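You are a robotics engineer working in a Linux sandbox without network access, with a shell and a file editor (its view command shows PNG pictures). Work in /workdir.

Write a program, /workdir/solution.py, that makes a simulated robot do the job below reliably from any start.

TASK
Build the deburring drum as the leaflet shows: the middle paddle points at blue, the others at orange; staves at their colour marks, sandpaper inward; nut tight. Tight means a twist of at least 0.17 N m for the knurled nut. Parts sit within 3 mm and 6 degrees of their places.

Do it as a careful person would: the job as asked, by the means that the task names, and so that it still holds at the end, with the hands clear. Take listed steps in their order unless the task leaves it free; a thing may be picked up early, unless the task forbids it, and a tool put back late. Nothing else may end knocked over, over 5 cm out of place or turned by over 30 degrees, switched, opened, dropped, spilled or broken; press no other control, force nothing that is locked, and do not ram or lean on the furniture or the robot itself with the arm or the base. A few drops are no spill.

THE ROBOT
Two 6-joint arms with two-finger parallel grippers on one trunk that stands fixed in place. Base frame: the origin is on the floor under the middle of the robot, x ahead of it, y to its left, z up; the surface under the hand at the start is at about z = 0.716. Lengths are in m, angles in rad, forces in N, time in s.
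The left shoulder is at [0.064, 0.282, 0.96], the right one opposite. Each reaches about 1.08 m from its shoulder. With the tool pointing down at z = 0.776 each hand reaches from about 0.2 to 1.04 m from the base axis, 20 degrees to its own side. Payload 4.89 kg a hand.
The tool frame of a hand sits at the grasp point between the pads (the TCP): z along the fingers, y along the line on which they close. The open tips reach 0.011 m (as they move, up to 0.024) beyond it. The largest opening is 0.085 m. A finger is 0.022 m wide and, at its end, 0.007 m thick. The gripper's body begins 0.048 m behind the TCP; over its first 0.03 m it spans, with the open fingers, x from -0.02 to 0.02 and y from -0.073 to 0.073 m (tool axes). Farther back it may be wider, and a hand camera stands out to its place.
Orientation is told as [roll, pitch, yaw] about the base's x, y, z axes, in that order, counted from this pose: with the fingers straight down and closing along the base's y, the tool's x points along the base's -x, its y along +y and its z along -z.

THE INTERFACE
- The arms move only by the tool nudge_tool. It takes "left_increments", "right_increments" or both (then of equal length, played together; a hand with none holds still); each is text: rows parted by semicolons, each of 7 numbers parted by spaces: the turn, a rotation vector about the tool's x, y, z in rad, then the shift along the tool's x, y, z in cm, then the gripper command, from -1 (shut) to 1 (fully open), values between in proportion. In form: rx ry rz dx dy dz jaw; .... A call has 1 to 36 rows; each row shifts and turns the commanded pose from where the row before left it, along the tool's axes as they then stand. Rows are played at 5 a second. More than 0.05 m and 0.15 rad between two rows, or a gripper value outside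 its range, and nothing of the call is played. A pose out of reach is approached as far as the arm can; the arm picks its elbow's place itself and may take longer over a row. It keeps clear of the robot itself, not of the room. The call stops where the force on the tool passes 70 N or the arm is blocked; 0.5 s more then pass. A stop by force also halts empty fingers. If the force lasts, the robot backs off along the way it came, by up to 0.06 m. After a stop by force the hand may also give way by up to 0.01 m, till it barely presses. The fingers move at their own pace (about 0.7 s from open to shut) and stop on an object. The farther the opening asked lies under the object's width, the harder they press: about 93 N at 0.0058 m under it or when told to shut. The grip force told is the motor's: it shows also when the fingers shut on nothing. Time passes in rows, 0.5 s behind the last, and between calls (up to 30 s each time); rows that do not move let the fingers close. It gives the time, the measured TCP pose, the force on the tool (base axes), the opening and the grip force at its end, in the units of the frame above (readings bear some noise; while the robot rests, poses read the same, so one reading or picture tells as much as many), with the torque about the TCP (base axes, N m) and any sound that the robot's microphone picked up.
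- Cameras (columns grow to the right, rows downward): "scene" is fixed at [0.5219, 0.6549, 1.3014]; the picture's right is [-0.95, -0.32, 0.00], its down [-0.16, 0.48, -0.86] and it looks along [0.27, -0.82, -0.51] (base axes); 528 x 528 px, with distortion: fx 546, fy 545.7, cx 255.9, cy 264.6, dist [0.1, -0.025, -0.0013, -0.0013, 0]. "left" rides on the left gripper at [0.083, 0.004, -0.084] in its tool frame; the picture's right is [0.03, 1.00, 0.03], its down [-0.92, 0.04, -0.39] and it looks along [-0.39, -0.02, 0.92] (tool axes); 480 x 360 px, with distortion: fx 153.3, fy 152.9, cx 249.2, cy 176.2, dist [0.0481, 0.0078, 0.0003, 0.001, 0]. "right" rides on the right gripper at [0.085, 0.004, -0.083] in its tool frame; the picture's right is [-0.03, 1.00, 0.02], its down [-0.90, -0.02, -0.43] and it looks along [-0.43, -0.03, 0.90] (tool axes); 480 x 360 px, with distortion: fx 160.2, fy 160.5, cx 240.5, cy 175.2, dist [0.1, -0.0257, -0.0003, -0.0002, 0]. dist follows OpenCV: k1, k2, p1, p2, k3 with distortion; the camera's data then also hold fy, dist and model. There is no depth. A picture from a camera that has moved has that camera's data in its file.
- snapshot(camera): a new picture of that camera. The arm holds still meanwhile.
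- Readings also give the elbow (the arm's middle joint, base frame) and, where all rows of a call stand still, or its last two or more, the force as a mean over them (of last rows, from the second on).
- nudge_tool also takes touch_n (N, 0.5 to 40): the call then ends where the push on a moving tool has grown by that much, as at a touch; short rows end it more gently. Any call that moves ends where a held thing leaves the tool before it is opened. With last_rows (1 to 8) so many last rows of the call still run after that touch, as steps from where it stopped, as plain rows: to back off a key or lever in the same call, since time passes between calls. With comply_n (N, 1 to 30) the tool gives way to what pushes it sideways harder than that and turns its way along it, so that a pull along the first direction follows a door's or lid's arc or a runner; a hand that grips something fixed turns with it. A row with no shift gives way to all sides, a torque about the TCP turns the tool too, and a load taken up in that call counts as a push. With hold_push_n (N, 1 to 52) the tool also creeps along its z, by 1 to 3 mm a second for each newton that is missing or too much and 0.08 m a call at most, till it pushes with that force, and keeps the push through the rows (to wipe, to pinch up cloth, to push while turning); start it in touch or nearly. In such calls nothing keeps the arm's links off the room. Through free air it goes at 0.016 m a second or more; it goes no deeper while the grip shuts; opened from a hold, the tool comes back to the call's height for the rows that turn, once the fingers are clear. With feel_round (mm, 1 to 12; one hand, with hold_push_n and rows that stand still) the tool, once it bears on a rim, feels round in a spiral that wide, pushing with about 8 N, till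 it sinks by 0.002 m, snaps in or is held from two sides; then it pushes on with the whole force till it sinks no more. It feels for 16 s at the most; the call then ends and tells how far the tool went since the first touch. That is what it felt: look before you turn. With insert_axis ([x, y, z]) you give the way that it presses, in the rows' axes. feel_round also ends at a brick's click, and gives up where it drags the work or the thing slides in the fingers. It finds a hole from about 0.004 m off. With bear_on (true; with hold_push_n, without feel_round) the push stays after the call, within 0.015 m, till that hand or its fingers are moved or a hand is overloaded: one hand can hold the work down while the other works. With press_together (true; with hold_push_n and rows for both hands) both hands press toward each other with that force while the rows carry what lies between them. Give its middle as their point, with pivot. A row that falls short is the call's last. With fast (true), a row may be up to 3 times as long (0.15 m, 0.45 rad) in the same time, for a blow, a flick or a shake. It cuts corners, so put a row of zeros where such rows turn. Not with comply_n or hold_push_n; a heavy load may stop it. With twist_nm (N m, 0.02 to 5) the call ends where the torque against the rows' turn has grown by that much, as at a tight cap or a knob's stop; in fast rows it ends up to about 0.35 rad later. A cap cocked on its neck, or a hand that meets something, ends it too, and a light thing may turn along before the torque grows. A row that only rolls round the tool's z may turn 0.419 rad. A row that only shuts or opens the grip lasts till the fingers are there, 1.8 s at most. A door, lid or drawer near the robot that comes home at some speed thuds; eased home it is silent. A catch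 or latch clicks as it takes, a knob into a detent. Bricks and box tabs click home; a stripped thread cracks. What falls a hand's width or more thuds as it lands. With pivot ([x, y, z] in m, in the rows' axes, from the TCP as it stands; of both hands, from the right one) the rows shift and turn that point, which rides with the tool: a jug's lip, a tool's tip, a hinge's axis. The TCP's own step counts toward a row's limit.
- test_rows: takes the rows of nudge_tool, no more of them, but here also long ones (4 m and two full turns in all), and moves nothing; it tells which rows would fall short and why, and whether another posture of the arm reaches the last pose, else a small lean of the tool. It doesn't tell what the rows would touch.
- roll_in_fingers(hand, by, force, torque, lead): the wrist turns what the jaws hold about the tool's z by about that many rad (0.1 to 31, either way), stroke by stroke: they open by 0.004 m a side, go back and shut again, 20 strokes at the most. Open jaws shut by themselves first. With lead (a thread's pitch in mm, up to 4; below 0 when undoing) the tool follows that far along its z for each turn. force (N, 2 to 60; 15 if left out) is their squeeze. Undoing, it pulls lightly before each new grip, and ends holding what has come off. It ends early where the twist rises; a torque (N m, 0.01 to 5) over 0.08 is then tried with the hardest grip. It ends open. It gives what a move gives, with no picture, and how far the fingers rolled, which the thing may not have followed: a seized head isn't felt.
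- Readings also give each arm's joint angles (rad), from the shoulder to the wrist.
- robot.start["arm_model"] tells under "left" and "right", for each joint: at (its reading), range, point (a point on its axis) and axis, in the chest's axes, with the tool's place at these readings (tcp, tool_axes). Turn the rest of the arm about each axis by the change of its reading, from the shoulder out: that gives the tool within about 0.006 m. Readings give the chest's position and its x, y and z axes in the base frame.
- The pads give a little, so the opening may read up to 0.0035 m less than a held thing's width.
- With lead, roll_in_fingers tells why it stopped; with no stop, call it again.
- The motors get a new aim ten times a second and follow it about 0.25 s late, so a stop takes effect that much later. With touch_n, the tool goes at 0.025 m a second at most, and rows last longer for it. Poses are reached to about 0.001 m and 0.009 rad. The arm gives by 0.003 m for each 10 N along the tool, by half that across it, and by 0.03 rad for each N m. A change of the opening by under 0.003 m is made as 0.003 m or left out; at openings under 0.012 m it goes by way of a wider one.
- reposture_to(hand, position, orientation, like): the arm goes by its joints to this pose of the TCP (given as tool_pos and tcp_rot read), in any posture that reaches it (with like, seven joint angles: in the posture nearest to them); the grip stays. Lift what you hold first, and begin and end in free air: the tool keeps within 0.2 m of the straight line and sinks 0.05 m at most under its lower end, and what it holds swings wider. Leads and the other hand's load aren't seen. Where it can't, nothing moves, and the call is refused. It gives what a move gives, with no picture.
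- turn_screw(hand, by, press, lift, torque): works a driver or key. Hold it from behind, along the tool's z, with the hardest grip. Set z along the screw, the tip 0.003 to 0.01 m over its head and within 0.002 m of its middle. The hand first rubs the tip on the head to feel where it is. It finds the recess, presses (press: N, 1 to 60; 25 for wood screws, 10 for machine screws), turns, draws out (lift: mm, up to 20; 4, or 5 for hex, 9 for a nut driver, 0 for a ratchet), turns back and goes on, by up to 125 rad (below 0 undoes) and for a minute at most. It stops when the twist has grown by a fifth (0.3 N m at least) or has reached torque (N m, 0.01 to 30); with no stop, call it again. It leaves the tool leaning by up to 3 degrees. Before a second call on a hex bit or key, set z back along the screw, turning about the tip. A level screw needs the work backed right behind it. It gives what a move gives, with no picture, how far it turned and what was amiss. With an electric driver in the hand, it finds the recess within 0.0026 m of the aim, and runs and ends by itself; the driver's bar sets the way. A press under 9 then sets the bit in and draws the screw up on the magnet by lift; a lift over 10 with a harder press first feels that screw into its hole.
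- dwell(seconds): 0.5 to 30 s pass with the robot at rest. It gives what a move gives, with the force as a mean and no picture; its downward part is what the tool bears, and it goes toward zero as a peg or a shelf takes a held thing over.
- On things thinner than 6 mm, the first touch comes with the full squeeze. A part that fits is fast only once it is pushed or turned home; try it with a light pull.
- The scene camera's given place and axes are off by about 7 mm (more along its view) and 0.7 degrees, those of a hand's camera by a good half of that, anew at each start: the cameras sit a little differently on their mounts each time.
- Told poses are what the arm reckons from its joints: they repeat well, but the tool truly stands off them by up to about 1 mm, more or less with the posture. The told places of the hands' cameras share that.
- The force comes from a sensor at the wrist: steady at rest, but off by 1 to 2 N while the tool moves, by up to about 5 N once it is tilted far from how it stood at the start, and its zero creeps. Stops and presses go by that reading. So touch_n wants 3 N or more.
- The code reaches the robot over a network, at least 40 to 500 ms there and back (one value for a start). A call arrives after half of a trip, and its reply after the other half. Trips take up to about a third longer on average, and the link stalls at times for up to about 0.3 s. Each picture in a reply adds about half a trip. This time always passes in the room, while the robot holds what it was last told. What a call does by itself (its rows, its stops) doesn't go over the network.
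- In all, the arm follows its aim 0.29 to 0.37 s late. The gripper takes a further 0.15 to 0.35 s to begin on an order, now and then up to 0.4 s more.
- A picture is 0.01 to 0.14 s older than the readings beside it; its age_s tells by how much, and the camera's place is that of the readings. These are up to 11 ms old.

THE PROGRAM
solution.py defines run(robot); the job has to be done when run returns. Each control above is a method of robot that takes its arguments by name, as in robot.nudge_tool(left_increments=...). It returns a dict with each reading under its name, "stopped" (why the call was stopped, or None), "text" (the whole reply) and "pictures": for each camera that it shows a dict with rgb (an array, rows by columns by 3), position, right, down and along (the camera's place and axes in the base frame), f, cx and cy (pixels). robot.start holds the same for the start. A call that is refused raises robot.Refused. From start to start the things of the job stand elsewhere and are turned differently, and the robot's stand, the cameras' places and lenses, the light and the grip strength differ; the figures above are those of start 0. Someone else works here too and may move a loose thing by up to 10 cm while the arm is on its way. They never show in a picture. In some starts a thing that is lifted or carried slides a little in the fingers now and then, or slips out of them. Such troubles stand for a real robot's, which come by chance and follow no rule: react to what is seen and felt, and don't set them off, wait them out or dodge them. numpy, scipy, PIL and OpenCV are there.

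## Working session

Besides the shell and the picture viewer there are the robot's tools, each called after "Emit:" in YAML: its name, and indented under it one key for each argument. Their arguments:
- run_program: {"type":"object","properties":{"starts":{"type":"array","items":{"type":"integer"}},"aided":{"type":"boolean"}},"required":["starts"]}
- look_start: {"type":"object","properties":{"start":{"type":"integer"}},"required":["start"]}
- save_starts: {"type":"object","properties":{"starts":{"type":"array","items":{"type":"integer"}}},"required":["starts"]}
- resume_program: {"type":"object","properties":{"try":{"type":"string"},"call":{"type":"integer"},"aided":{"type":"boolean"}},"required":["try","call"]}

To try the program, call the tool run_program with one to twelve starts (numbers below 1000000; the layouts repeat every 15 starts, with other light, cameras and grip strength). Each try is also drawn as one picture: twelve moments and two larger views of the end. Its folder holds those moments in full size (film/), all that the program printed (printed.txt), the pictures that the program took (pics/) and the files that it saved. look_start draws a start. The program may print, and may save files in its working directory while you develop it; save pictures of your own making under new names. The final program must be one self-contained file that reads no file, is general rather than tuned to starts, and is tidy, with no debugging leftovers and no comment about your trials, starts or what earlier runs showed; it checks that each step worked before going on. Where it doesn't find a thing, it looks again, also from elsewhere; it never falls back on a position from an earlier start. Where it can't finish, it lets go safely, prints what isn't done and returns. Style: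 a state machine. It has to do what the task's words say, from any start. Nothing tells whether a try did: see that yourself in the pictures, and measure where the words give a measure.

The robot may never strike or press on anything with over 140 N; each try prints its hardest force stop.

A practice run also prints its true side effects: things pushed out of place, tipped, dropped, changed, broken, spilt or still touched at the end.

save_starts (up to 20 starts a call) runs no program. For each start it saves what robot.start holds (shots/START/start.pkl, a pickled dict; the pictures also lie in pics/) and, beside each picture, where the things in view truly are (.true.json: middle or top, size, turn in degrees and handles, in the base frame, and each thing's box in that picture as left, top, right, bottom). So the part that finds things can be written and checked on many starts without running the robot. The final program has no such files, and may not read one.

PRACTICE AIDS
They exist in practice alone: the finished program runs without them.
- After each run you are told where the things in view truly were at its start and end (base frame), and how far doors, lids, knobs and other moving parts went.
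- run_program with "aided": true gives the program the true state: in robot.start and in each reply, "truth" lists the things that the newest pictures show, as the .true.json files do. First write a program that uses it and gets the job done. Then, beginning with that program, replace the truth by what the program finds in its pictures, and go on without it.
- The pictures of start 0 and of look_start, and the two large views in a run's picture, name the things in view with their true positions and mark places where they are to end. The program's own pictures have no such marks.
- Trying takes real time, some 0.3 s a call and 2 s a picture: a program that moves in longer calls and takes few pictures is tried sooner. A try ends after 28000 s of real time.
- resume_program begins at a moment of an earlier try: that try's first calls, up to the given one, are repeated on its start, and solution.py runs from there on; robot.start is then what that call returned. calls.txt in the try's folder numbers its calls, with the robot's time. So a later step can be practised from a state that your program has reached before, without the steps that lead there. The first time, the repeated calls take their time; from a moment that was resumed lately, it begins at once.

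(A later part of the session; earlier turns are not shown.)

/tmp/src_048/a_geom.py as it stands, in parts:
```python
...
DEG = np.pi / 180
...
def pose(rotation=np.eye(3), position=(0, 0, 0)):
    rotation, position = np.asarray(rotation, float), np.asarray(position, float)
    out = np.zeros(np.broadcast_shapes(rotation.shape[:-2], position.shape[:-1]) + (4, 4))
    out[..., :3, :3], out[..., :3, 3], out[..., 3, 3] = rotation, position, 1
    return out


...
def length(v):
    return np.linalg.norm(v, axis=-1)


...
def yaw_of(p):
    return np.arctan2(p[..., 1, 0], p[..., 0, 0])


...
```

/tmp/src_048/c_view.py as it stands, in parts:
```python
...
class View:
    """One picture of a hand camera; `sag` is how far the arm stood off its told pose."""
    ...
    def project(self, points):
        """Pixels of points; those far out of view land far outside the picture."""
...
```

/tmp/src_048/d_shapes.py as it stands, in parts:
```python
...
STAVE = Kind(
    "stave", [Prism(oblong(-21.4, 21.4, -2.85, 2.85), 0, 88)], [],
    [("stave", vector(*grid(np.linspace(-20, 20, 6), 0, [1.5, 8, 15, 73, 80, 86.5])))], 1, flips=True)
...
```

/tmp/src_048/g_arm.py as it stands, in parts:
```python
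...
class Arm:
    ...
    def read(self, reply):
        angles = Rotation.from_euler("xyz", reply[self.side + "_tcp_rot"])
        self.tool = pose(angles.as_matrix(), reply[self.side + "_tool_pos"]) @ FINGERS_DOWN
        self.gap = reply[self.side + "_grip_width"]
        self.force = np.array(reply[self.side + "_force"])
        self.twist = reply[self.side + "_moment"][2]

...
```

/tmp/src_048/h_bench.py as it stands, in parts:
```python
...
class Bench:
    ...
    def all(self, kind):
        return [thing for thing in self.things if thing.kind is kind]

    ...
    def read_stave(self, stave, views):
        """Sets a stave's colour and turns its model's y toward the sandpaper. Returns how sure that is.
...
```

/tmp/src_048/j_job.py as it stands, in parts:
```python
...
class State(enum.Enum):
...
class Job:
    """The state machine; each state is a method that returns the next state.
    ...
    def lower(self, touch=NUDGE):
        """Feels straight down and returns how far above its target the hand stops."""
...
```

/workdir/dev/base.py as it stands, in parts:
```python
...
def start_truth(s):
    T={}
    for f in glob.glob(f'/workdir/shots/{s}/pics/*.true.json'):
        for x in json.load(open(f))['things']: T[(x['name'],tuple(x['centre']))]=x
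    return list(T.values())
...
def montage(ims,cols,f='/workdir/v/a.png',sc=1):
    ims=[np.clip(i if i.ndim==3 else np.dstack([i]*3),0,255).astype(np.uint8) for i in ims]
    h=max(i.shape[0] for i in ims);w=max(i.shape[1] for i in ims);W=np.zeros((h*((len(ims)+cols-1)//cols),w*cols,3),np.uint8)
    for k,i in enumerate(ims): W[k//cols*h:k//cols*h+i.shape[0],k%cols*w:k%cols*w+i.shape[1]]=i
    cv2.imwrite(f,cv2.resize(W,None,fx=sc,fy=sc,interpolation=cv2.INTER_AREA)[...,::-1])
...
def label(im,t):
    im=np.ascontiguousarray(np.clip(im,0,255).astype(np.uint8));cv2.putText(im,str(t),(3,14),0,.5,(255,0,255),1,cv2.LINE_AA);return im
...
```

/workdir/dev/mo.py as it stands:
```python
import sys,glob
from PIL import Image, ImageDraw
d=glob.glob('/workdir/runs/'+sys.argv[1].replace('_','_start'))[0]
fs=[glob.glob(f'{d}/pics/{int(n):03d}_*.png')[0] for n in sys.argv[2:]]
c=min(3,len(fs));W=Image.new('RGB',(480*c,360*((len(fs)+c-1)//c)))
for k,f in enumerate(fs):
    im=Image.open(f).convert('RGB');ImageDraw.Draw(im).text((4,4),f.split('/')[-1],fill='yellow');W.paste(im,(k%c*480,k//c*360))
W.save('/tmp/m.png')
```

```bash
cd /workdir && ls runs/048_start163; ls runs/048_start163/pics | grep png | tr '\n' ' '; wc -l runs/048_start163/calls.txt; head -5 runs/048_start163/calls.txt | cut -c1-200; cat dev/base.py; cat build.sh
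```

```text
calls.txt
film
film.png
pics
printed.txt
solution.py
000_left.png 000_right.png 000_scene.png 004_left.png 008_right.png 014_left.png 016_left.png 019_left.png 022_left.png 024_left.png 027_left.png 031_right.png 034_right.png 037_right.png 040_right.png 042_right.png 045_right.png 048_right.png 052_right.png 056_right.png 060_right.png 070_right.png 074_right.png 077_right.png 081_right.png 092_right.png 095_right.png 099_right.png 102_right.png 112_right.png 117_left.png 120_left.png 123_left.png 132_left.png 135_left.png 138_left.png 145_left.png 147_left.png 150_left.png 152_left.png 154_left.png 156_left.png 159_left.png 161_left.png 163_left.png 165_left.png 168_left.png 170_left.png 175_right.png 178_right.png 182_right.png 201_right.png 205_right.png 208_right.png 211_right.png 240_right.png 243_right.png 245_right.png 275_right.png 278_right.png 280_right.png 298_right.png 301_right.png 304_right.png 307_right.png 315_right.png 319_left.png 322_left.png 326_left.png 334_left.png 338_right.png 341_right.png 346_right.png 349_right.png 351_right.png 353_right.png 355_right.png 357_right.png 359_right.png 361_right.png 363_right.png 365_right.png 367_right.png 372_left.png 375_left.png 380_left.png 387_left.png 393_right.png 396_right.png 402_right.png 404_right.png 406_right.png 408_right.png 411_right.png 413_right.png 415_right.png 417_right.png 419_right.png 421_right.png 423_right.png 425_right.png 428_right.png 431_right.png 436_right.png 443_right.png 446_right.png 449_right.png 452_right.png 460_right.png 463_right.png 466_right.png 469_right.png 476_right.png 479_right.png 483_right.png 486_right.png 503_right.png 507_right.png 510_right.png 513_right.png 519_right.png 522_right.png 561_right.png 504 runs/048_start163/calls.txt
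1 3.3 s nudge_tool
2 9.0 s nudge_tool
3 9.5 s snapshot
4 16.7 s nudge_tool
5 21.6 s nudge_tool
import glob,pickle,json,sys,time,os
for f in sorted(glob.glob('/workdir/src/*.py')): exec(compile(open(f).read(),f,'exec'))
np.set_printoptions(precision=3,suppress=True,linewidth=170)
def TT(r,side): return pose(Rotation.from_euler('xyz',r[side+'_tcp_rot']).as_matrix(),r[side+'_tool_pos'])@FINGERS_DOWN
def start_truth(s):
    T={}
    for f in glob.glob(f'/workdir/shots/{s}/pics/*.true.json'):
        for x in json.load(open(f))['things']: T[(x['name'],tuple(x['centre']))]=x
    return list(T.values())
def start_views(s):
    st=pickle.load(open(f'/workdir/shots/{s}/start.pkl','rb'))
    return [View(st['pictures'][d],Camera(st['pictures'][d],TT(st,d)),.085) for d in SIDES]
def montage(ims,cols,f='/workdir/v/a.png',sc=1):
    ims=[np.clip(i if i.ndim==3 else np.dstack([i]*3),0,255).astype(np.uint8) for i in ims]
    h=max(i.shape[0] for i in ims);w=max(i.shape[1] for i in ims);W=np.zeros((h*((len(ims)+cols-1)//cols),w*cols,3),np.uint8)
    for k,i in enumerate(ims): W[k//cols*h:k//cols*h+i.shape[0],k%cols*w:k%cols*w+i.shape[1]]=i
    cv2.imwrite(f,cv2.resize(W,None,fx=sc,fy=sc,interpolation=cv2.INTER_AREA)[...,::-1])
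def classpic(v):
    C={'bench':(0,110,0),'cream':(255,255,200),'dark':(90,90,90),'red':(255,0,0),'orange':(255,150,0),'blue':(0,0,255)}
    return sum(v.colours[k][...,None]*np.array(c) for k,c in C.items())*v.free[...,None]
def rundir(n): return sorted(glob.glob('/workdir/runs/%03d_*'%n))[0] if isinstance(n,int) else n
def readlog(n):
    f=open(rundir(n)+'/log.pkl','rb');L=[]
    while True:
        try:L.append(pickle.load(f))
        except Exception:return L
def logviews(n):
    L=readlog(n);st=last=L[0][2];cams={d:Camera(st['pictures'][d],TT(st,d)) for d in SIDES};V=[]
    for k,(name,kw,o) in enumerate(L):
        if 'left_tool_pos' in o:last=o
        for d in SIDES:
            if d in (o.get('pictures') or {}):
                v=View(o['pictures'][d],cams[d],last[d+'_grip_width']);v.truth=o.get('truth');v.side=d;v.gap=last[d+'_grip_width'];v.n=k;v.raw=o['pictures'][d]['rgb'];V.append(v)
    return V
def label(im,t):
    im=np.ascontiguousarray(np.clip(im,0,255).astype(np.uint8));cv2.putText(im,str(t),(3,14),0,.5,(255,0,255),1,cv2.LINE_AA);return im
SURVEYS=sorted(glob.glob('/workdir/runs/01[56]_*'))
NAMES={'drum base':BASE,'drum paddle':PADDLE,'drum end disc':DISC,'ball bearing':BEARING,'drive pulley':PULLEY,'knurled nut':NUT,'sanding stave':STAVE,'stave rack':RACK}
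def true_things(T,s=None):
    out=[]
    if s is None:
        b=[t for t in T if t['name']=='drum base'][0];s=(b['size'][0]/.122+b['size'][2]/.1543)/2
    for t in T:
        k=NAMES.get(t['name'])
        if k:
            yaw=(t['yaw']+(180 if k in(STAVE,RACK) else 90))*DEG
            p=shift(*t['centre'][:2],t['foot_top_z'][0])@turn(z=yaw)@shift(x=-.008*s*(k is PADDLE))
            out.append(Thing(k,p,s));out[-1].tilt=t['tilt']
    return out
def all_truth(V): return list({(t['name'],tuple(np.round(t['centre'],2))):t for v in V for t in v.truth}.values())
def overlay(v,groups,scene=(),half=60,px=480,centre=None,reach=1.5,pix=None):
    c=v.project(centre if centre is not None else np.vstack(groups[0][0].bodies()[:1]).mean(0));k=px/2/half;c=c if pix is None else pix
    M=np.array([[k,0,px/2-k*c[0]],[0,k,px/2-k*c[1]]]);im=cv2.warpAffine(np.asarray(getattr(v,'raw',v.rgb)).astype(np.uint8),M,(px,px),flags=cv2.INTER_CUBIC)
    for g in groups:
        o=Outline(v,g,list(scene)).match(reach)
        for p,m,cl in zip(o.pixels,o.miss,o.clarity):
            q=M@np.r_[p,1];cv2.circle(im,(int(q[0]*16),int(q[1]*16)),20,(0,255,0) if cl>.25 and abs(m)<1 else (255,0,255),-1,cv2.LINE_AA,4)
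    return im
def err(t,TR):
    u=min([x for x in TR if x.kind is t.kind],key=lambda x:length(x.position-t.position))
    return np.r_[(t.position-u.position)*1e3,wrap(yaw_of(t.pose)-yaw_of(u.pose),2*np.pi/t.kind.folds)/DEG].round(1)
def calibrated(d):
    V=logviews(d);TR=true_things(all_truth(V));b=[t for t in TR if t.kind is BASE][0];f=d+'/cal.pkl'
    if not os.path.exists(f):
        base=Thing(BASE,b.pose,b.size);O=[outline_of_base(v,base) for v in V[2:]];O=[o for s,o in O if s>.55]
        for o in O:o.lead=base
        c=Calibration([o.view for o in O],[base])
        for sp in (20,5,2,1,1):c.improve(O,sp)
        for r in (1.5,1,1):c.improve([Outline(o.view,[base],[]).match(r) for o in O],.7*r)
        pickle.dump((base.pose,base.size,[(v.camera.error,v.camera.bloom,v.sag) for v in V]),open(f,'wb'))
    p,s,E=pickle.load(open(f,'rb'))
    for v,e in zip(V,E):v.camera.error,v.camera.bloom,v.sag=e
    return V,TR,Thing(BASE,p,s)
def full(d):
    V=logviews(d);T,s,E=pickle.load(open(d+'/full.pkl','rb'));B=Bench();K={k.name:k for k in NAMES.values()}
    for v,e in zip(V,E):v.camera.error,v.camera.bloom,v.sag=e
    for n,p,h in T:B.stock.append(Thing(K[n],p,s,holder=B.all(RACK)[0] if h else None))
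    B.size,B.height=s,B.things[0].position[2];return V,B
def relief_pic(T):
    r=T.relief[150:560,230:730][::-1,::-1];return cv2.applyColorMap(np.uint8(np.sqrt(np.clip(r/.25,0,1))*255),cv2.COLORMAP_TURBO)[...,::-1]
def dbg(*a):pass
dbg_fit=dbg
#!/bin/bash
# ./build.sh dev -> with recorder; ./build.sh inject[_drop|_flip] -> stress test; ./build.sh -> final
cd /workdir
case "$1" in
 inject*) cat src/*.py dev/rec.py dev/$1.py > solution.py;;
 dev) cat src/*.py dev/rec.py > solution.py;;
 *) cat src/*.py | grep -v '#DBG' > solution.py;;
esac
python -m py_compile solution.py && rm -rf __pycache__ && wc -l solution.py
```

Emit:
save_starts:
  starts: [163]

```text
shots/163: start.pkl, pics/000_scene.true.json, pics/000_right.true.json, pics/000_left.true.json
```

```bash
cd /workdir && python dev/mo.py 048_163 135 145 161 163 165 168 170 175 178 && sed -n 130,345p runs/048_start163/calls.txt | awk '{printf "%s:%s ", $1, substr($4,1,1)}'
```

```text
130:s 131:n 132:s 133:n 134:s 135:n 136:s 137:n 138:n 139:n 140:s 141:n 142:n 143:s 144:n 145:n 146:n 147:s 148:n 149:n 150:n 151:n 152:n 153:n 154:n 155:n 156:n 157:n 158:n 159:n 160:n 161:n 162:n 163:n 164:s 165:n 166:n 167:s 168:n 169:n 170:s 171:n 172:n 173:s 174:n 175:n 176:n 177:n 178:n 179:n 180:n 181:n 182:n 183:n 184:n 185:n 186:n 187:n 188:n 189:n 190:n 191:n 192:n 193:n 194:n 195:n 196:n 197:n 198:n 199:s 200:n 201:s 202:n 203:s 204:n 205:n 206:n 207:n 208:n 209:n 210:n 211:n 212:n 213:n 214:n 215:n 216:n 217:n 218:n 219:n 220:n 221:n 222:n 223:n 224:n 225:n 226:n 227:n 228:n 229:n 230:n 231:s 232:n 233:s 234:n 235:s 236:n 237:n 238:n 239:n 240:n 241:n 242:n 243:n 244:n 245:n 246:n 247:n 248:n 249:n 250:n 251:n 252:s 253:n 254:n 255:s 256:n 257:n 258:s 259:n 260:n 261:s 262:n 263:n 264:n 265:n 266:n 267:n 268:s 269:n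 270:n 271:n 272:s 273:n 274:n 275:s 276:n 277:n 278:n 279:s 280:n 281:n 282:n 283:n 284:n 285:n 286:s 287:n 288:n 289:n 290:s 291:n 292:n 293:s 294:n 295:n 296:n 297:n 298:s 299:n 300:s 301:n 302:s 303:n 304:s 305:n 306:s 307:n 308:s 309:n 310:s 311:n 312:s 313:n 314:s 315:n 316:s 317:n 318:s 319:n 320:n 321:n 322:s 323:n 324:n 325:s 326:n 327:n 328:n 329:n 330:s 331:n 332:n 333:n 334:n 335:n 336:n 337:s 338:n 339:n 340:n 341:n 342:s 343:n 344:n 345:s 
```

View /tmp/m.png

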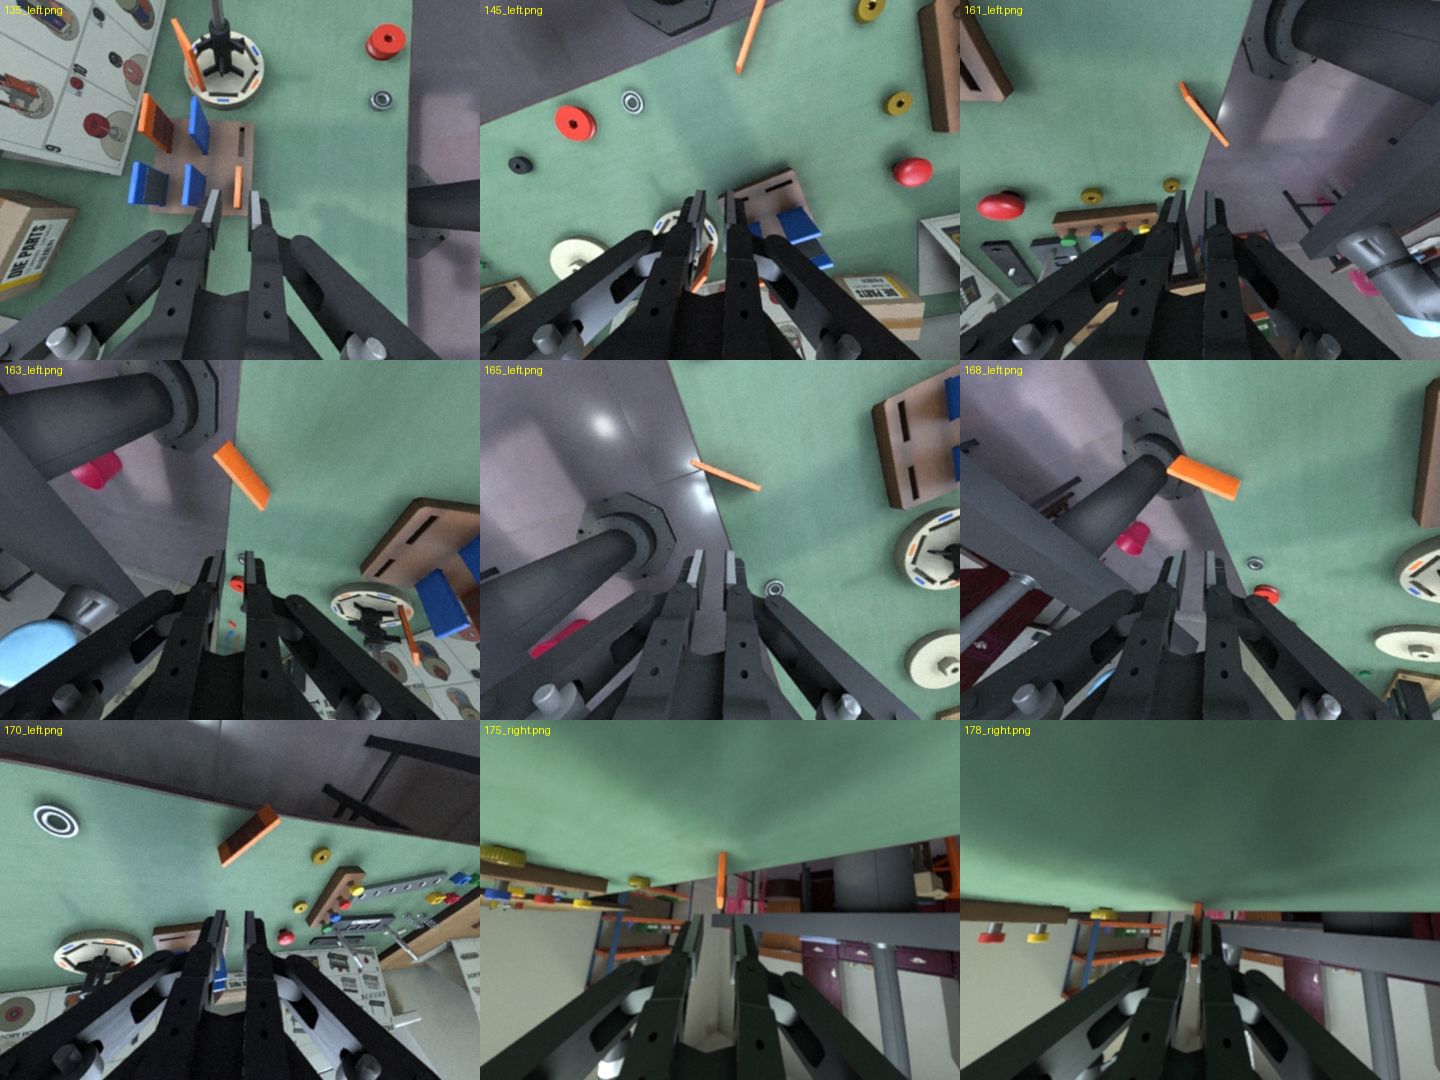

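```bash
cd /workdir && python dev/mo.py 048_163 182 201 211 240 245 280 298 301 304 307 315 319
```

```text
(no output)
```

View /tmp/m.png

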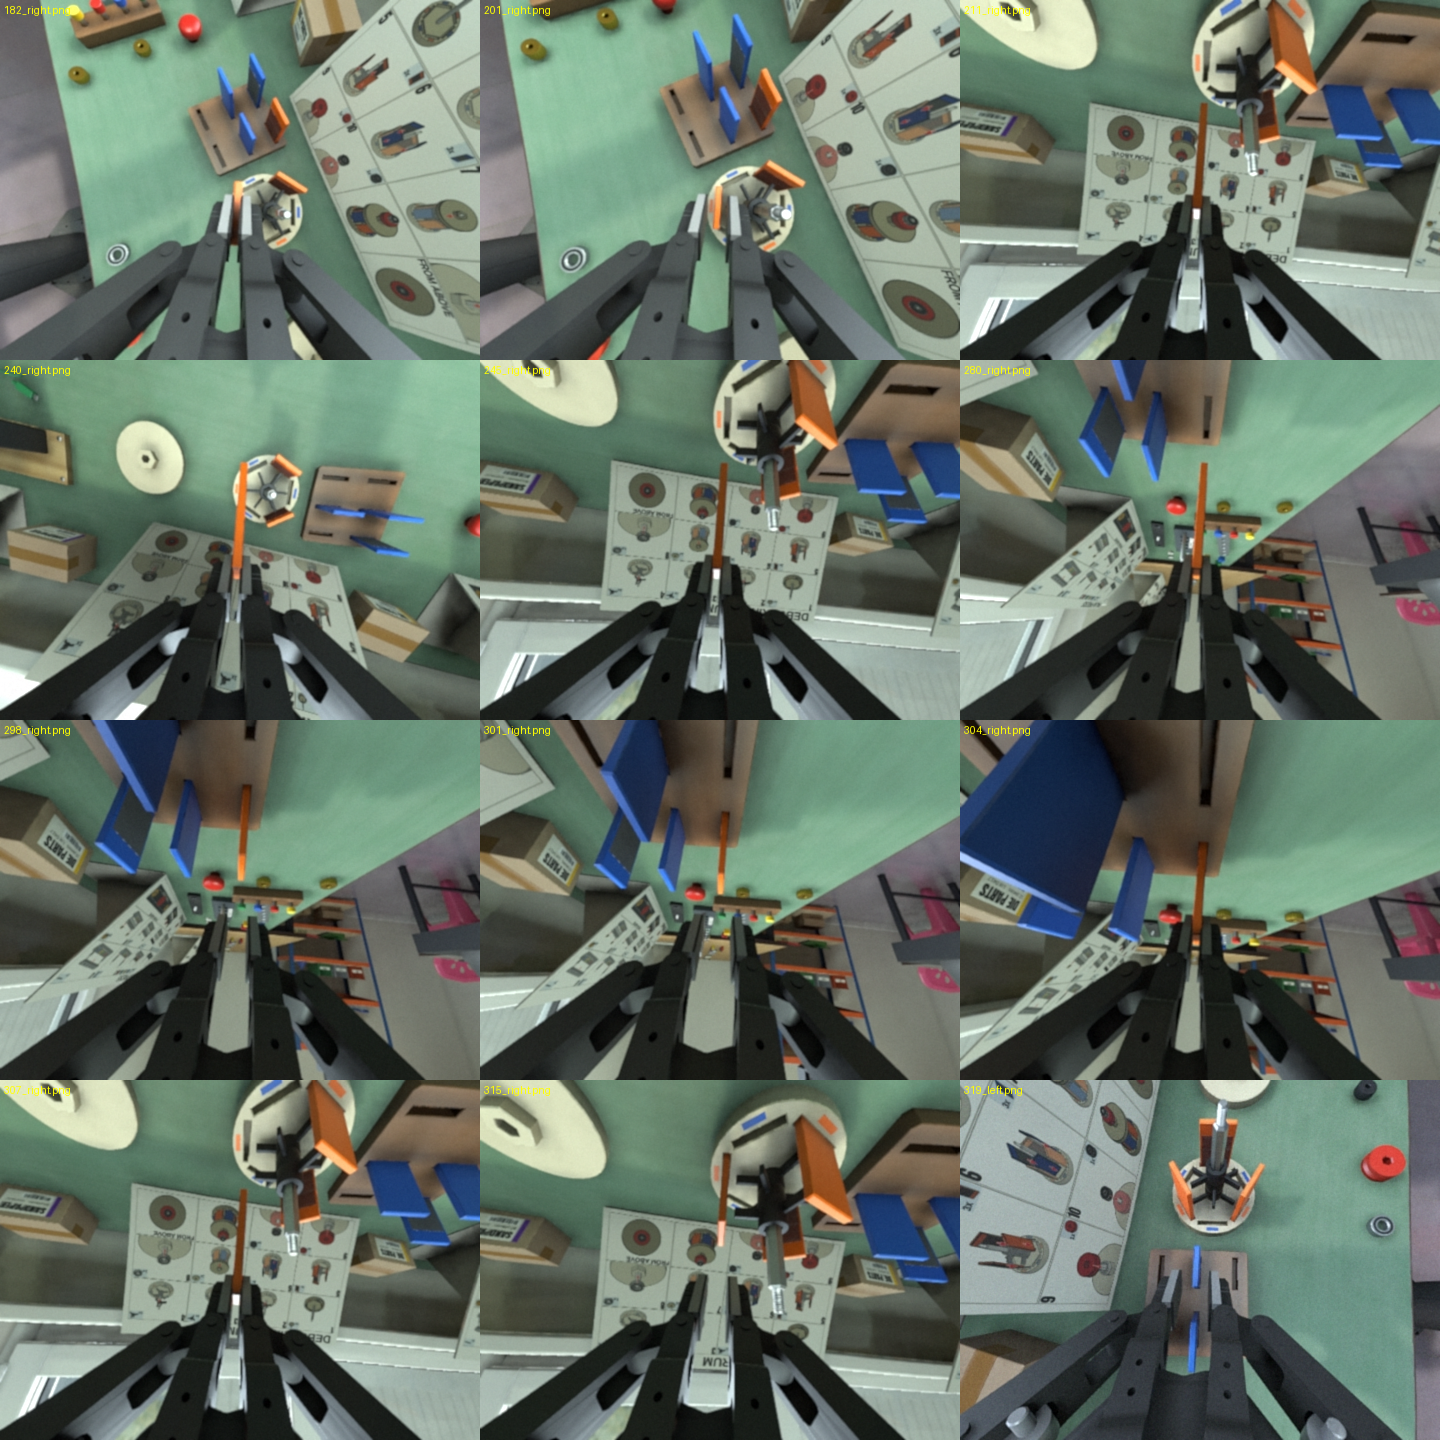

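```bash
cd /workdir && export OMP_NUM_THREADS=1 OPENBLAS_NUM_THREADS=1 && cat > dev/t_163.py <<'E'
exec(open('/workdir/dev/base.py').read())
def dbg(*a): pass
dbg_fit=dbg_seek=dbg
D='/workdir/runs/048_start163/pics/'
st=pickle.load(open('/workdir/shots/163/start.pkl','rb'))
class R:
    class Refused(Exception):pass
R.start=st;J=Job(R);B=J.bench
def load(f,gap=.02):
    p=json.load(open(f[:-4]+'.json'));p['rgb']=cv2.imread(f)[...,::-1];v=View(p,J.arms['right' in f].camera,gap);v.raw=p['rgb'];return v
F={int(os.path.basename(f)[:3]):f for f in sorted(glob.glob(D+'*.png')) if '/000' not in f};Q=sorted(F)
def look_at(*a): J.views.append(load(F[Q.pop(0)],.085));return J.views[-1]
J.look_at=look_at;s=State.SURVEY
while s is not State.CHOOSE: s=getattr(J,s.name.lower())()
def crop(v,c,r,n=300):
    c=np.array(c);u=v.project(c);h=r*v.focal[0]/length(v.eye-c);k=n/2/h;M=np.array([[k,0,n/2-u[0]*k],[0,k,n/2-u[1]*k]])
    return cv2.warpAffine(v.raw,M,(n,n),flags=cv2.INTER_CUBIC)
if sys.argv[0].endswith('163.py'):
    print(J.base.position,yaw_of(J.base.pose)/DEG)
    for t in B.all(STAVE): print(t,t.position,yaw_of(t.pose)/DEG,B.read_stave(t,J.views))
    for t in start_truth(163):
        if 'stave' in t['name']: print(t['name'],t['centre'],t['yaw'])
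    for seat in J.steps[3]: print(seat.pose[:3,3])
    ns=[135,201,205,208,211,240,243,275,278,307,315,319,326,334,338,346,349,372,387,393]
    montage([label(255*(crop(load(F[n]),J.base.position+(0,0,.05),.09)/255.)**.8,n) for n in ns],5,'/tmp/m.png')
E
python dev/t_163.py
```

```text
[ 0.792 -0.202  0.724] 28.627328617124302
orange stave [ 0.87  -0.086  0.729] 87.1234597425293 17.686920711985262
blue stave [ 0.819 -0.083  0.729] -92.87654025747071 13.124764088991135
orange stave [ 0.768 -0.08   0.729] 87.1234597425293 11.285089067224135
blue stave [ 0.874 -0.011  0.729] 87.1234597425293 15.187447825207652
blue stave [ 0.823 -0.009  0.729] -92.87654025747071 9.152568363352387
orange stave [ 0.772 -0.006  0.729] -92.87654025747071 6.074521814487651
sanding stave [0.772, -0.006, 0.772] 87.0
sanding stave [0.873, -0.011, 0.772] -93.0
sanding stave [0.87, -0.086, 0.772] -94.0
sanding stave [0.819, -0.083, 0.772] 87.0
sanding stave [0.768, -0.081, 0.772] -93.0
sanding stave [0.823, -0.009, 0.772] 87.0
[ 0.831 -0.181  0.729]
[ 0.754 -0.179  0.729]
[ 0.791 -0.247  0.729]
```

View /tmp/m.png

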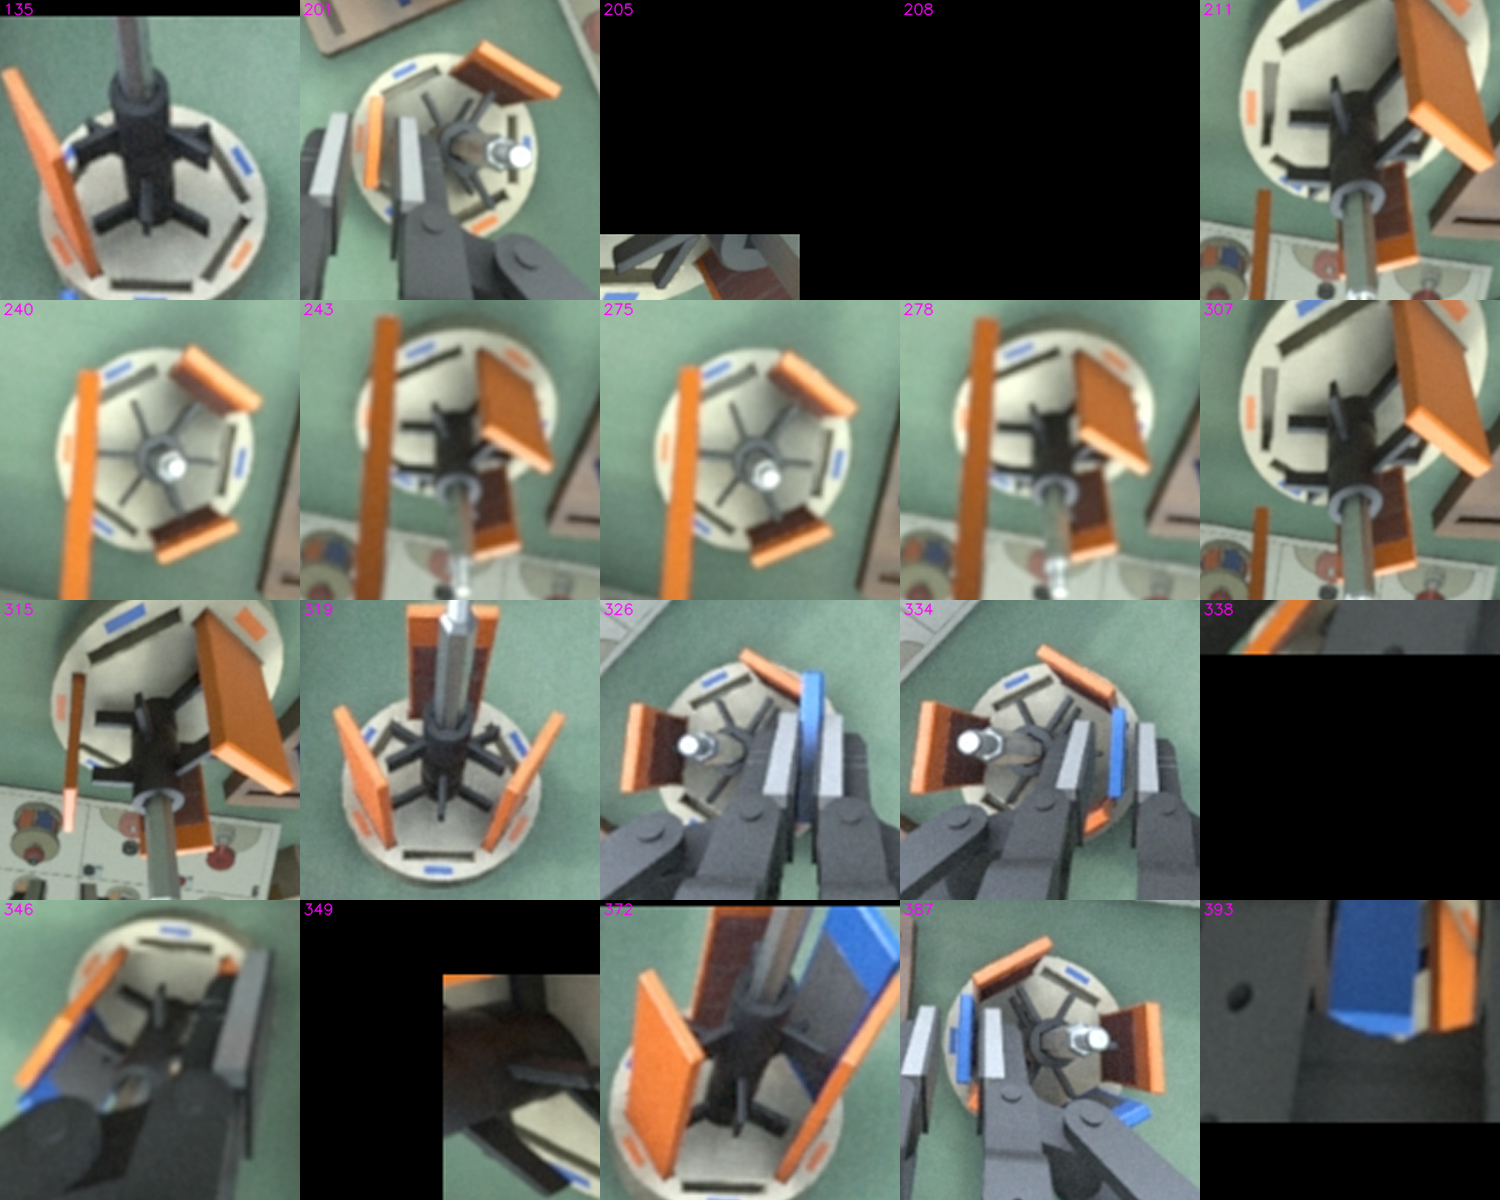

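```bash
cd /workdir && ls runs/048_start163/film; grep -n "STAVE" src/d_shapes.py; python - <<'E'
import json,glob
for x in json.load(open('/workdir/shots/163/pics/000_scene.true.json'))['things']:
    if 'stave' in x['name']: print(x)
print({k:v for k,v in json.load(open('/workdir/shots/163/pics/000_scene.true.json')).items() if k!='things'})
E
```

```text
00_0s.png
01_44s.png
02_86s.png
03_180s.png
04_259s.png
05_362s.png
06_504s.png
07_713s.png
08_938s.png
09_1165s.png
10_1365s.png
11_1533s.png
93:STAVE_STRIPS = [MM * vector(np.arange(-14, 15, 2), 3, z) for z in (76.5, 64.5)]
125:STAVE = Kind(
{'name': 'sanding stave', 'centre': [0.772, -0.006, 0.772], 'size': [0.042, 0.006, 0.086], 'yaw': 87.0, 'tilt': 0, 'foot_top_z': [0.729, 0.815], 'box': [218, 204, 236, 254]}
{'name': 'sanding stave', 'centre': [0.873, -0.011, 0.772], 'size': [0.042, 0.006, 0.086], 'yaw': -93.0, 'tilt': 0, 'foot_top_z': [0.729, 0.815], 'box': [270, 189, 287, 223]}
{'name': 'sanding stave', 'centre': [0.87, -0.086, 0.772], 'size': [0.042, 0.006, 0.086], 'yaw': -94.0, 'tilt': 0, 'foot_top_z': [0.729, 0.815], 'box': [295, 206, 315, 256]}
{'name': 'sanding stave', 'centre': [0.819, -0.083, 0.772], 'size': [0.042, 0.006, 0.086], 'yaw': 87.0, 'tilt': 0, 'foot_top_z': [0.729, 0.815], 'box': [270, 214, 289, 265]}
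{'name': 'sanding stave', 'centre': [0.768, -0.081, 0.772], 'size': [0.042, 0.006, 0.086], 'yaw': -93.0, 'tilt': 0, 'foot_top_z': [0.729, 0.815], 'box': [243, 223, 261, 275]}
{'name': 'sanding stave', 'centre': [0.823, -0.009, 0.772], 'size': [0.042, 0.006, 0.086], 'yaw': 87.0, 'tilt': 0, 'foot_top_z': [0.729, 0.815], 'box': [245, 197, 262, 245]}
{'time_s': 0.0}
```

View /workdir/runs/048_start163/film.png

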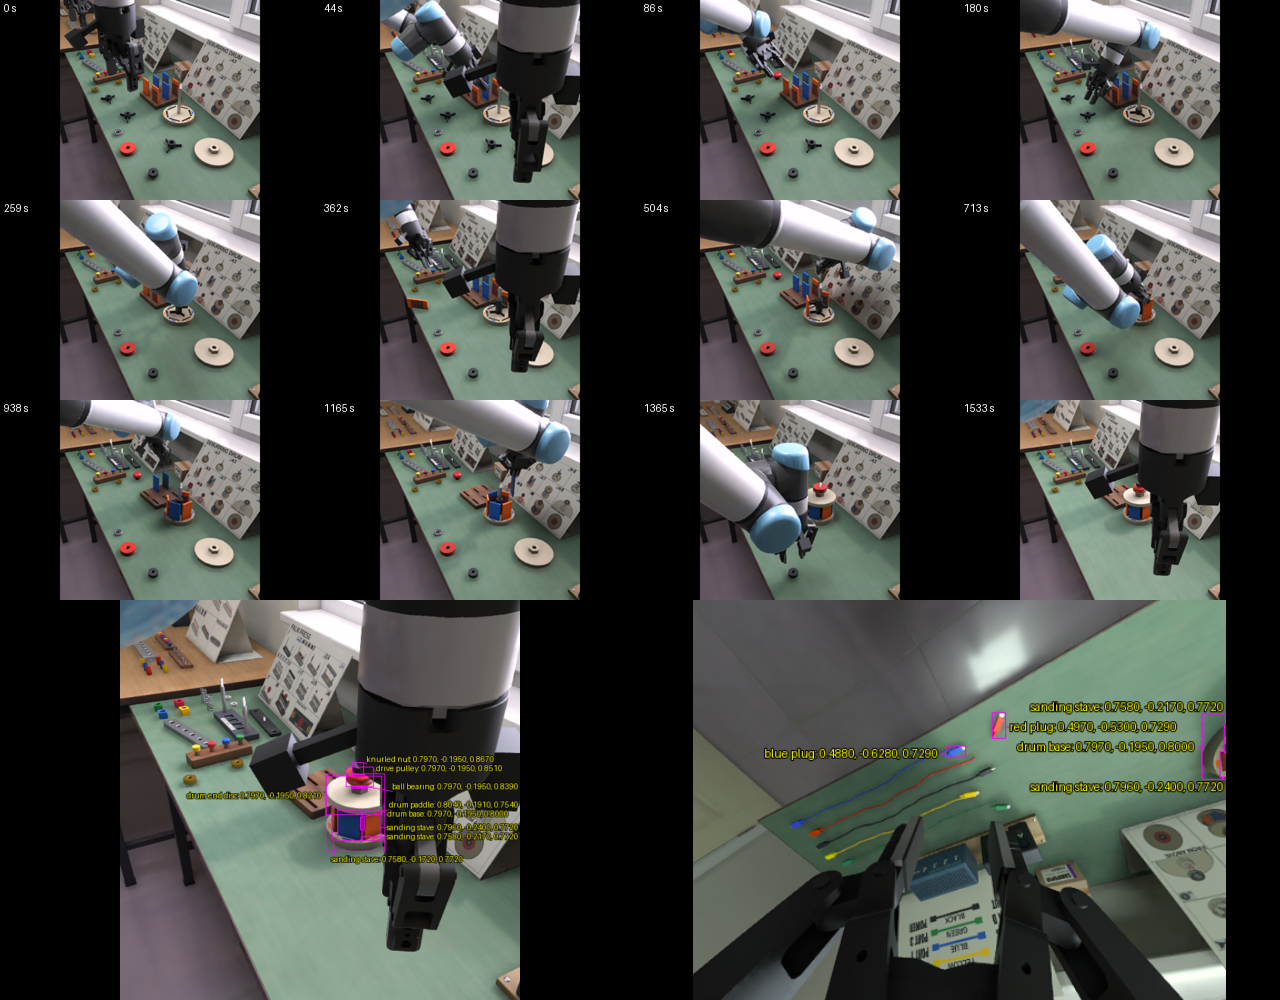

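```bash
cd /workdir && export OMP_NUM_THREADS=1 OPENBLAS_NUM_THREADS=1 && sed -n 1,194p src/d_shapes.py
```

```text
# --------------------------------------- the parts, in mm at their middle size

def regular(radius, corners=28):
    """A regular outline with a flat toward +x at this distance from the middle."""
    angle = (np.arange(corners) + 0.5) * 2 * np.pi / corners
    return radius / np.cos(np.pi / corners) * vector(np.cos(angle), np.sin(angle))


def oblong(x0, x1, y0, y1):
    return vector([x0, x1, x1, x0], [y0, y0, y1, y1])


def around(outline, times):
    return list(carry(turn(z=np.arange(times) * 2 * np.pi / times), outline))


def ring_area(inner, outer, z):
    points = oblong_area(-outer, outer, -outer, outer, z)
    return points[(length(points[:, :2]) >= inner) & (length(points[:, :2]) <= outer)]


def oblong_area(x0, x1, y0, y1, z):
    return vector(*grid(np.linspace(x0, x1, int(x1 - x0) // 2 + 1), np.linspace(y0, y1, int(y1 - y0) // 2 + 1)), z)


def frame_area(half_x, half_y, width):
    points = oblong_area(-half_x - width, half_x + width, -half_y - width, half_y + width, 0)
    return points[(abs(points[:, 0]) > half_x) | (abs(points[:, 1]) > half_y)]


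def edge_samples(start, end, faces, spans, sign):
    """Samples along an edge: point, direction, both faces' normals and spans, and contrast."""
    count = max(1, round(length(end - start) / (5 if length(end - start) > 25 else 3.5)))
    return [[MM * (start + (k + 0.5) / count * (end - start)), unit(end - start), *faces,
             *(MM * np.array(spans)), (sign, 0, 0)] for k in range(count)]


def line_drawing(outline, sign):
    """The edges of a flat mark or a hole; sign is 1 where the inside is brighter, -1 where darker."""
    normal = unit(np.cross(outline[1] - outline[0], outline[2] - outline[1]))
    return [row for a, b in zip(outline, np.roll(outline, -1, 0))
            for row in edge_samples(a, b, (normal, normal), (unit(np.cross(normal, b - a)),) * 2, sign)]


class Prism:
    """An upright convex prism; `bright` says that its top is brighter than what lies around it."""

    def __init__(self, outline, foot, top, bright=False):
        self.corners = MM * np.vstack([outline + foot * UP, outline + top * UP])
        sides = np.roll(outline, -1, 0) - outline
        normals = unit(np.cross(sides, UP))
        self.normals = np.vstack([normals, UP, -UP])
        self.limits = MM * np.r_[dot(normals, outline), top, -foot]
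        rise, self.edges = (top - foot) * UP, []
        for k, (corner, side, normal) in enumerate(zip(outline + foot * UP, sides, normals)):
            across = -np.ptp(outline @ normal) * normal
            self.edges += edge_samples(corner + rise, corner + rise + side, (UP, normal), (across, -rise), bright)
            if not bright:
                self.edges += edge_samples(corner, corner + side, (-UP, normal), (across, rise), 0)
            if len(outline) == 4:
                self.edges += edge_samples(corner, corner + rise, (normal, normals[k - 1]), (side, -sides[k - 1]), 0)


class Kind:
    """The shape and the looks of a kind of part.

    `zones` are areas with the colour that they show when the part rests on the bench;
    `folds` is how many turns about its z leave it the same, and `flips` whether it is the same upside down;
    `play` is how far it can turn by itself in the fingers or on the spindle, in degrees.
    """

    def __init__(self, name, prisms, marks, zones, folds, flips=False, play=0):
        self.name, self.prisms, self.folds, self.flips = name, prisms, folds, flips
        self.zones = [(colour, MM * points) for colour, points in zones]
        drawn = [row for outline, sign in marks for row in line_drawing(outline, sign)]
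        self.edges = np.array([row for prism in prisms for row in prism.edges] + drawn, float)
        self.corners = np.vstack([prism.corners for prism in prisms])
        self.radius, self.height = length(self.corners[:, :2]).max(), self.corners[:, 2].max()
        self.symmetries = turn(z=np.arange(folds) * 2 * np.pi / folds)
        self.upside_down = shift(z=self.height) @ (turn(y=np.pi) if flips else turn(x=np.pi))
        if flips:
            self.symmetries = np.concatenate([self.symmetries, self.upside_down @ self.symmetries])
        self.slips = np.arange(-play, play + 1, 2) * DEG
        self.trial_yaws = [0] if folds == ROUND else np.linspace(-28, 28, 5 + int(self.radius / 0.006)) * DEG


ROUND = 24
SLOT_RADIUS, SLOT_FLOOR, PLATE_TOP, HEX_TOP, SPINDLE_TOP = 45.75, 5, 20, 134, 154.3
RACK_SLOTS = shift(*grid([-38.1 * MM, 38.1 * MM], [-52.2 * MM, 0, 52.2 * MM]), SLOT_FLOOR * MM)
MARK_AREA = MM * oblong_area(55.4, 55.4, -6, 6, PLATE_TOP)
STAVE_STRIPS = [MM * vector(np.arange(-14, 15, 2), 3, z) for z in (76.5, 64.5)]

PLATE = Kind("plate", [Prism(regular(61.2, 36), 0, PLATE_TOP, True)], [], [], ROUND)
BASE = Kind(
    "base", PLATE.prisms + [Prism(regular(6, 6), PLATE_TOP, HEX_TOP + 1), Prism(regular(4, 8), HEX_TOP, SPINDLE_TOP)],
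    [(outline + PLATE_TOP * UP, -1)
     for outline in around(oblong(42.0, 49.7, -22.7, 22.7), 6) + around(oblong(52.65, 58.1, -9.25, 9.25), 6)],
    [("cream", ring_area(12, 38, 20)), ("other", ring_area(40, 57, 20)), ("bench", ring_area(68, 80, 5))], 6)
OPEN_DRUM = [("other", MM * ring_area(12, 38, 20))] + BASE.zones[1:]
SHUT_DRUM = [(colour, MM * ring_area(inner, outer, 98))
             for colour, inner, outer in (("other", 20, 38), ("cream", 44, 57), ("bench", 66, 76))]
PADDLE = Kind(
    "paddle", [Prism(regular(12.4, 18), 0, 21)] + [Prism(o, 0, 10.3) for o in around(oblong(11, 35.1, -1.7, 1.7), 3)],
    [(regular(7.3, 6) + 21 * UP, -1), (regular(7.3, 6)[::-1], -1)],
    [("dark", ring_area(5, 11, 17)), ("other", np.vstack(around(oblong_area(18, 33, 0, 0, 6), 3))),
     ("bench", ring_area(20, 44, 3))], 3, play=16)
DISC = Kind(
    "end disc", [Prism(regular(61.2, 36), 0, 13, True), Prism(regular(14.4, 6), 13, 27.4)],
    [(regular(6.65, 6) + 27.4 * UP, -1)],
    [("cream", ring_area(20, 38, 13)), ("cream", ring_area(42, 52, 13)), ("bench", ring_area(68, 80, 3))], 6)
BEARING = Kind(
    "bearing", [Prism(regular(15.8), 0, 9)],
    [(regular(13.45) + 9 * UP, -1), (regular(9.9, 20) + 9 * UP, 1), (regular(7.4, 16) + 9 * UP, -1)],
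    [("grey", ring_area(8, 14, 8)), ("bench", ring_area(19, 28, 3))], ROUND, flips=True)
PULLEY = Kind(
    "pulley", [Prism(regular(25.5), 0, 16)], [(regular(7.2, 6) + 16 * UP, -1), (regular(7.2, 6)[::-1], -1)],
    [("red", ring_area(10, 17, 15)), ("red", ring_area(18, 23, 15)), ("bench", ring_area(30, 38, 5))],
    6, flips=True, play=6)
NUT = Kind(
    "nut", [Prism(regular(14.6), 5, 14.8), Prism(regular(7.5, 12), 0, 5)],
    [(regular(4.4, 12) + 14.8 * UP, -1), (regular(4.4, 12)[::-1], -1)],
    [("dark", ring_area(6, 13, 13)), ("bench", ring_area(19, 30, 5))], ROUND)
STAVE = Kind(
    "stave", [Prism(oblong(-21.4, 21.4, -2.85, 2.85), 0, 88)], [],
    [("stave", vector(*grid(np.linspace(-20, 20, 6), 0, [1.5, 8, 15, 73, 80, 86.5])))], 1, flips=True)
RACK = Kind(
    "rack", [Prism(oblong(-70, 70, -70, 70), 0, 20)], [],
    [("stave", np.vstack(carry(RACK_SLOTS, MM * oblong_area(-18, 18, 0, 0, 80))) / MM),
     ("other", oblong_area(-66, 66, -66, 66, 20)), ("bench", frame_area(78, 78, 12))], 2)


class Thing:
    """A part where it is believed to be: by itself, or seated in the rack or on the base."""

    def __init__(self, kind, where, size, colour=None, holder=None):
        self.kind, self.size, self.colour = kind, size, colour
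        self.holder, self.local = holder, where

    def __str__(self):
        return f"{self.colour} {self.kind.name}" if self.colour else self.kind.name

    @property
    def looks(self):
        return self.colour or self.kind.zones[0][0]

    @property
    def pose(self):
        return self.local if self.holder is None else self.holder.seat(self.local)

    @property
    def position(self):
        return self.pose[:3, 3]

    @property
    def middle(self):
        return self.seat(shift(z=self.kind.height / 2))[:3, 3]

    @property
    def upturned(self):
        return self.pose[2, 2] < -0.7 and not self.kind.flips

    @property
    def symmetries(self):
        return self.scaled(self.kind.symmetries)

    def scaled(self, local):
        return pose(local[..., :3, :3], self.size * local[..., :3, 3])

    def seat(self, local):
        """A pose given on this thing at its middle size, in the base frame."""
        return self.pose @ self.scaled(local)

    def put(self, where, holder=None):
        self.local, self.holder = where, holder

    def points(self, local):
        return carry(self.pose, self.size * local)

    def bodies(self):
        return [self.points(prism.corners) for prism in self.kind.prisms]

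    def hides(self, points, eye):
        """Which of the points this thing hides from the eye."""
        local = carry(inverse(self.pose), np.vstack([points, eye])) / self.size
        points, way = local[:-1], local[-1] - local[:-1]
        hidden = np.zeros(len(points), bool)
        for prism in self.kind.prisms:
            rate = way @ prism.normals.T
            reach = (prism.limits - 0.3 * MM - points @ prism.normals.T) / np.where(rate == 0, 1e-12, rate)
            enters, leaves = np.where(rate < 0, reach, 0).max(1), np.where(rate >= 0, reach, 1).min(1)
            hidden |= enters < leaves
        return hidden
```

```bash
cd /workdir && python dev/mo.py 048_163 346 351 355 361 365 367 402 406 413 419 423 425
```

```text
(no output)
```

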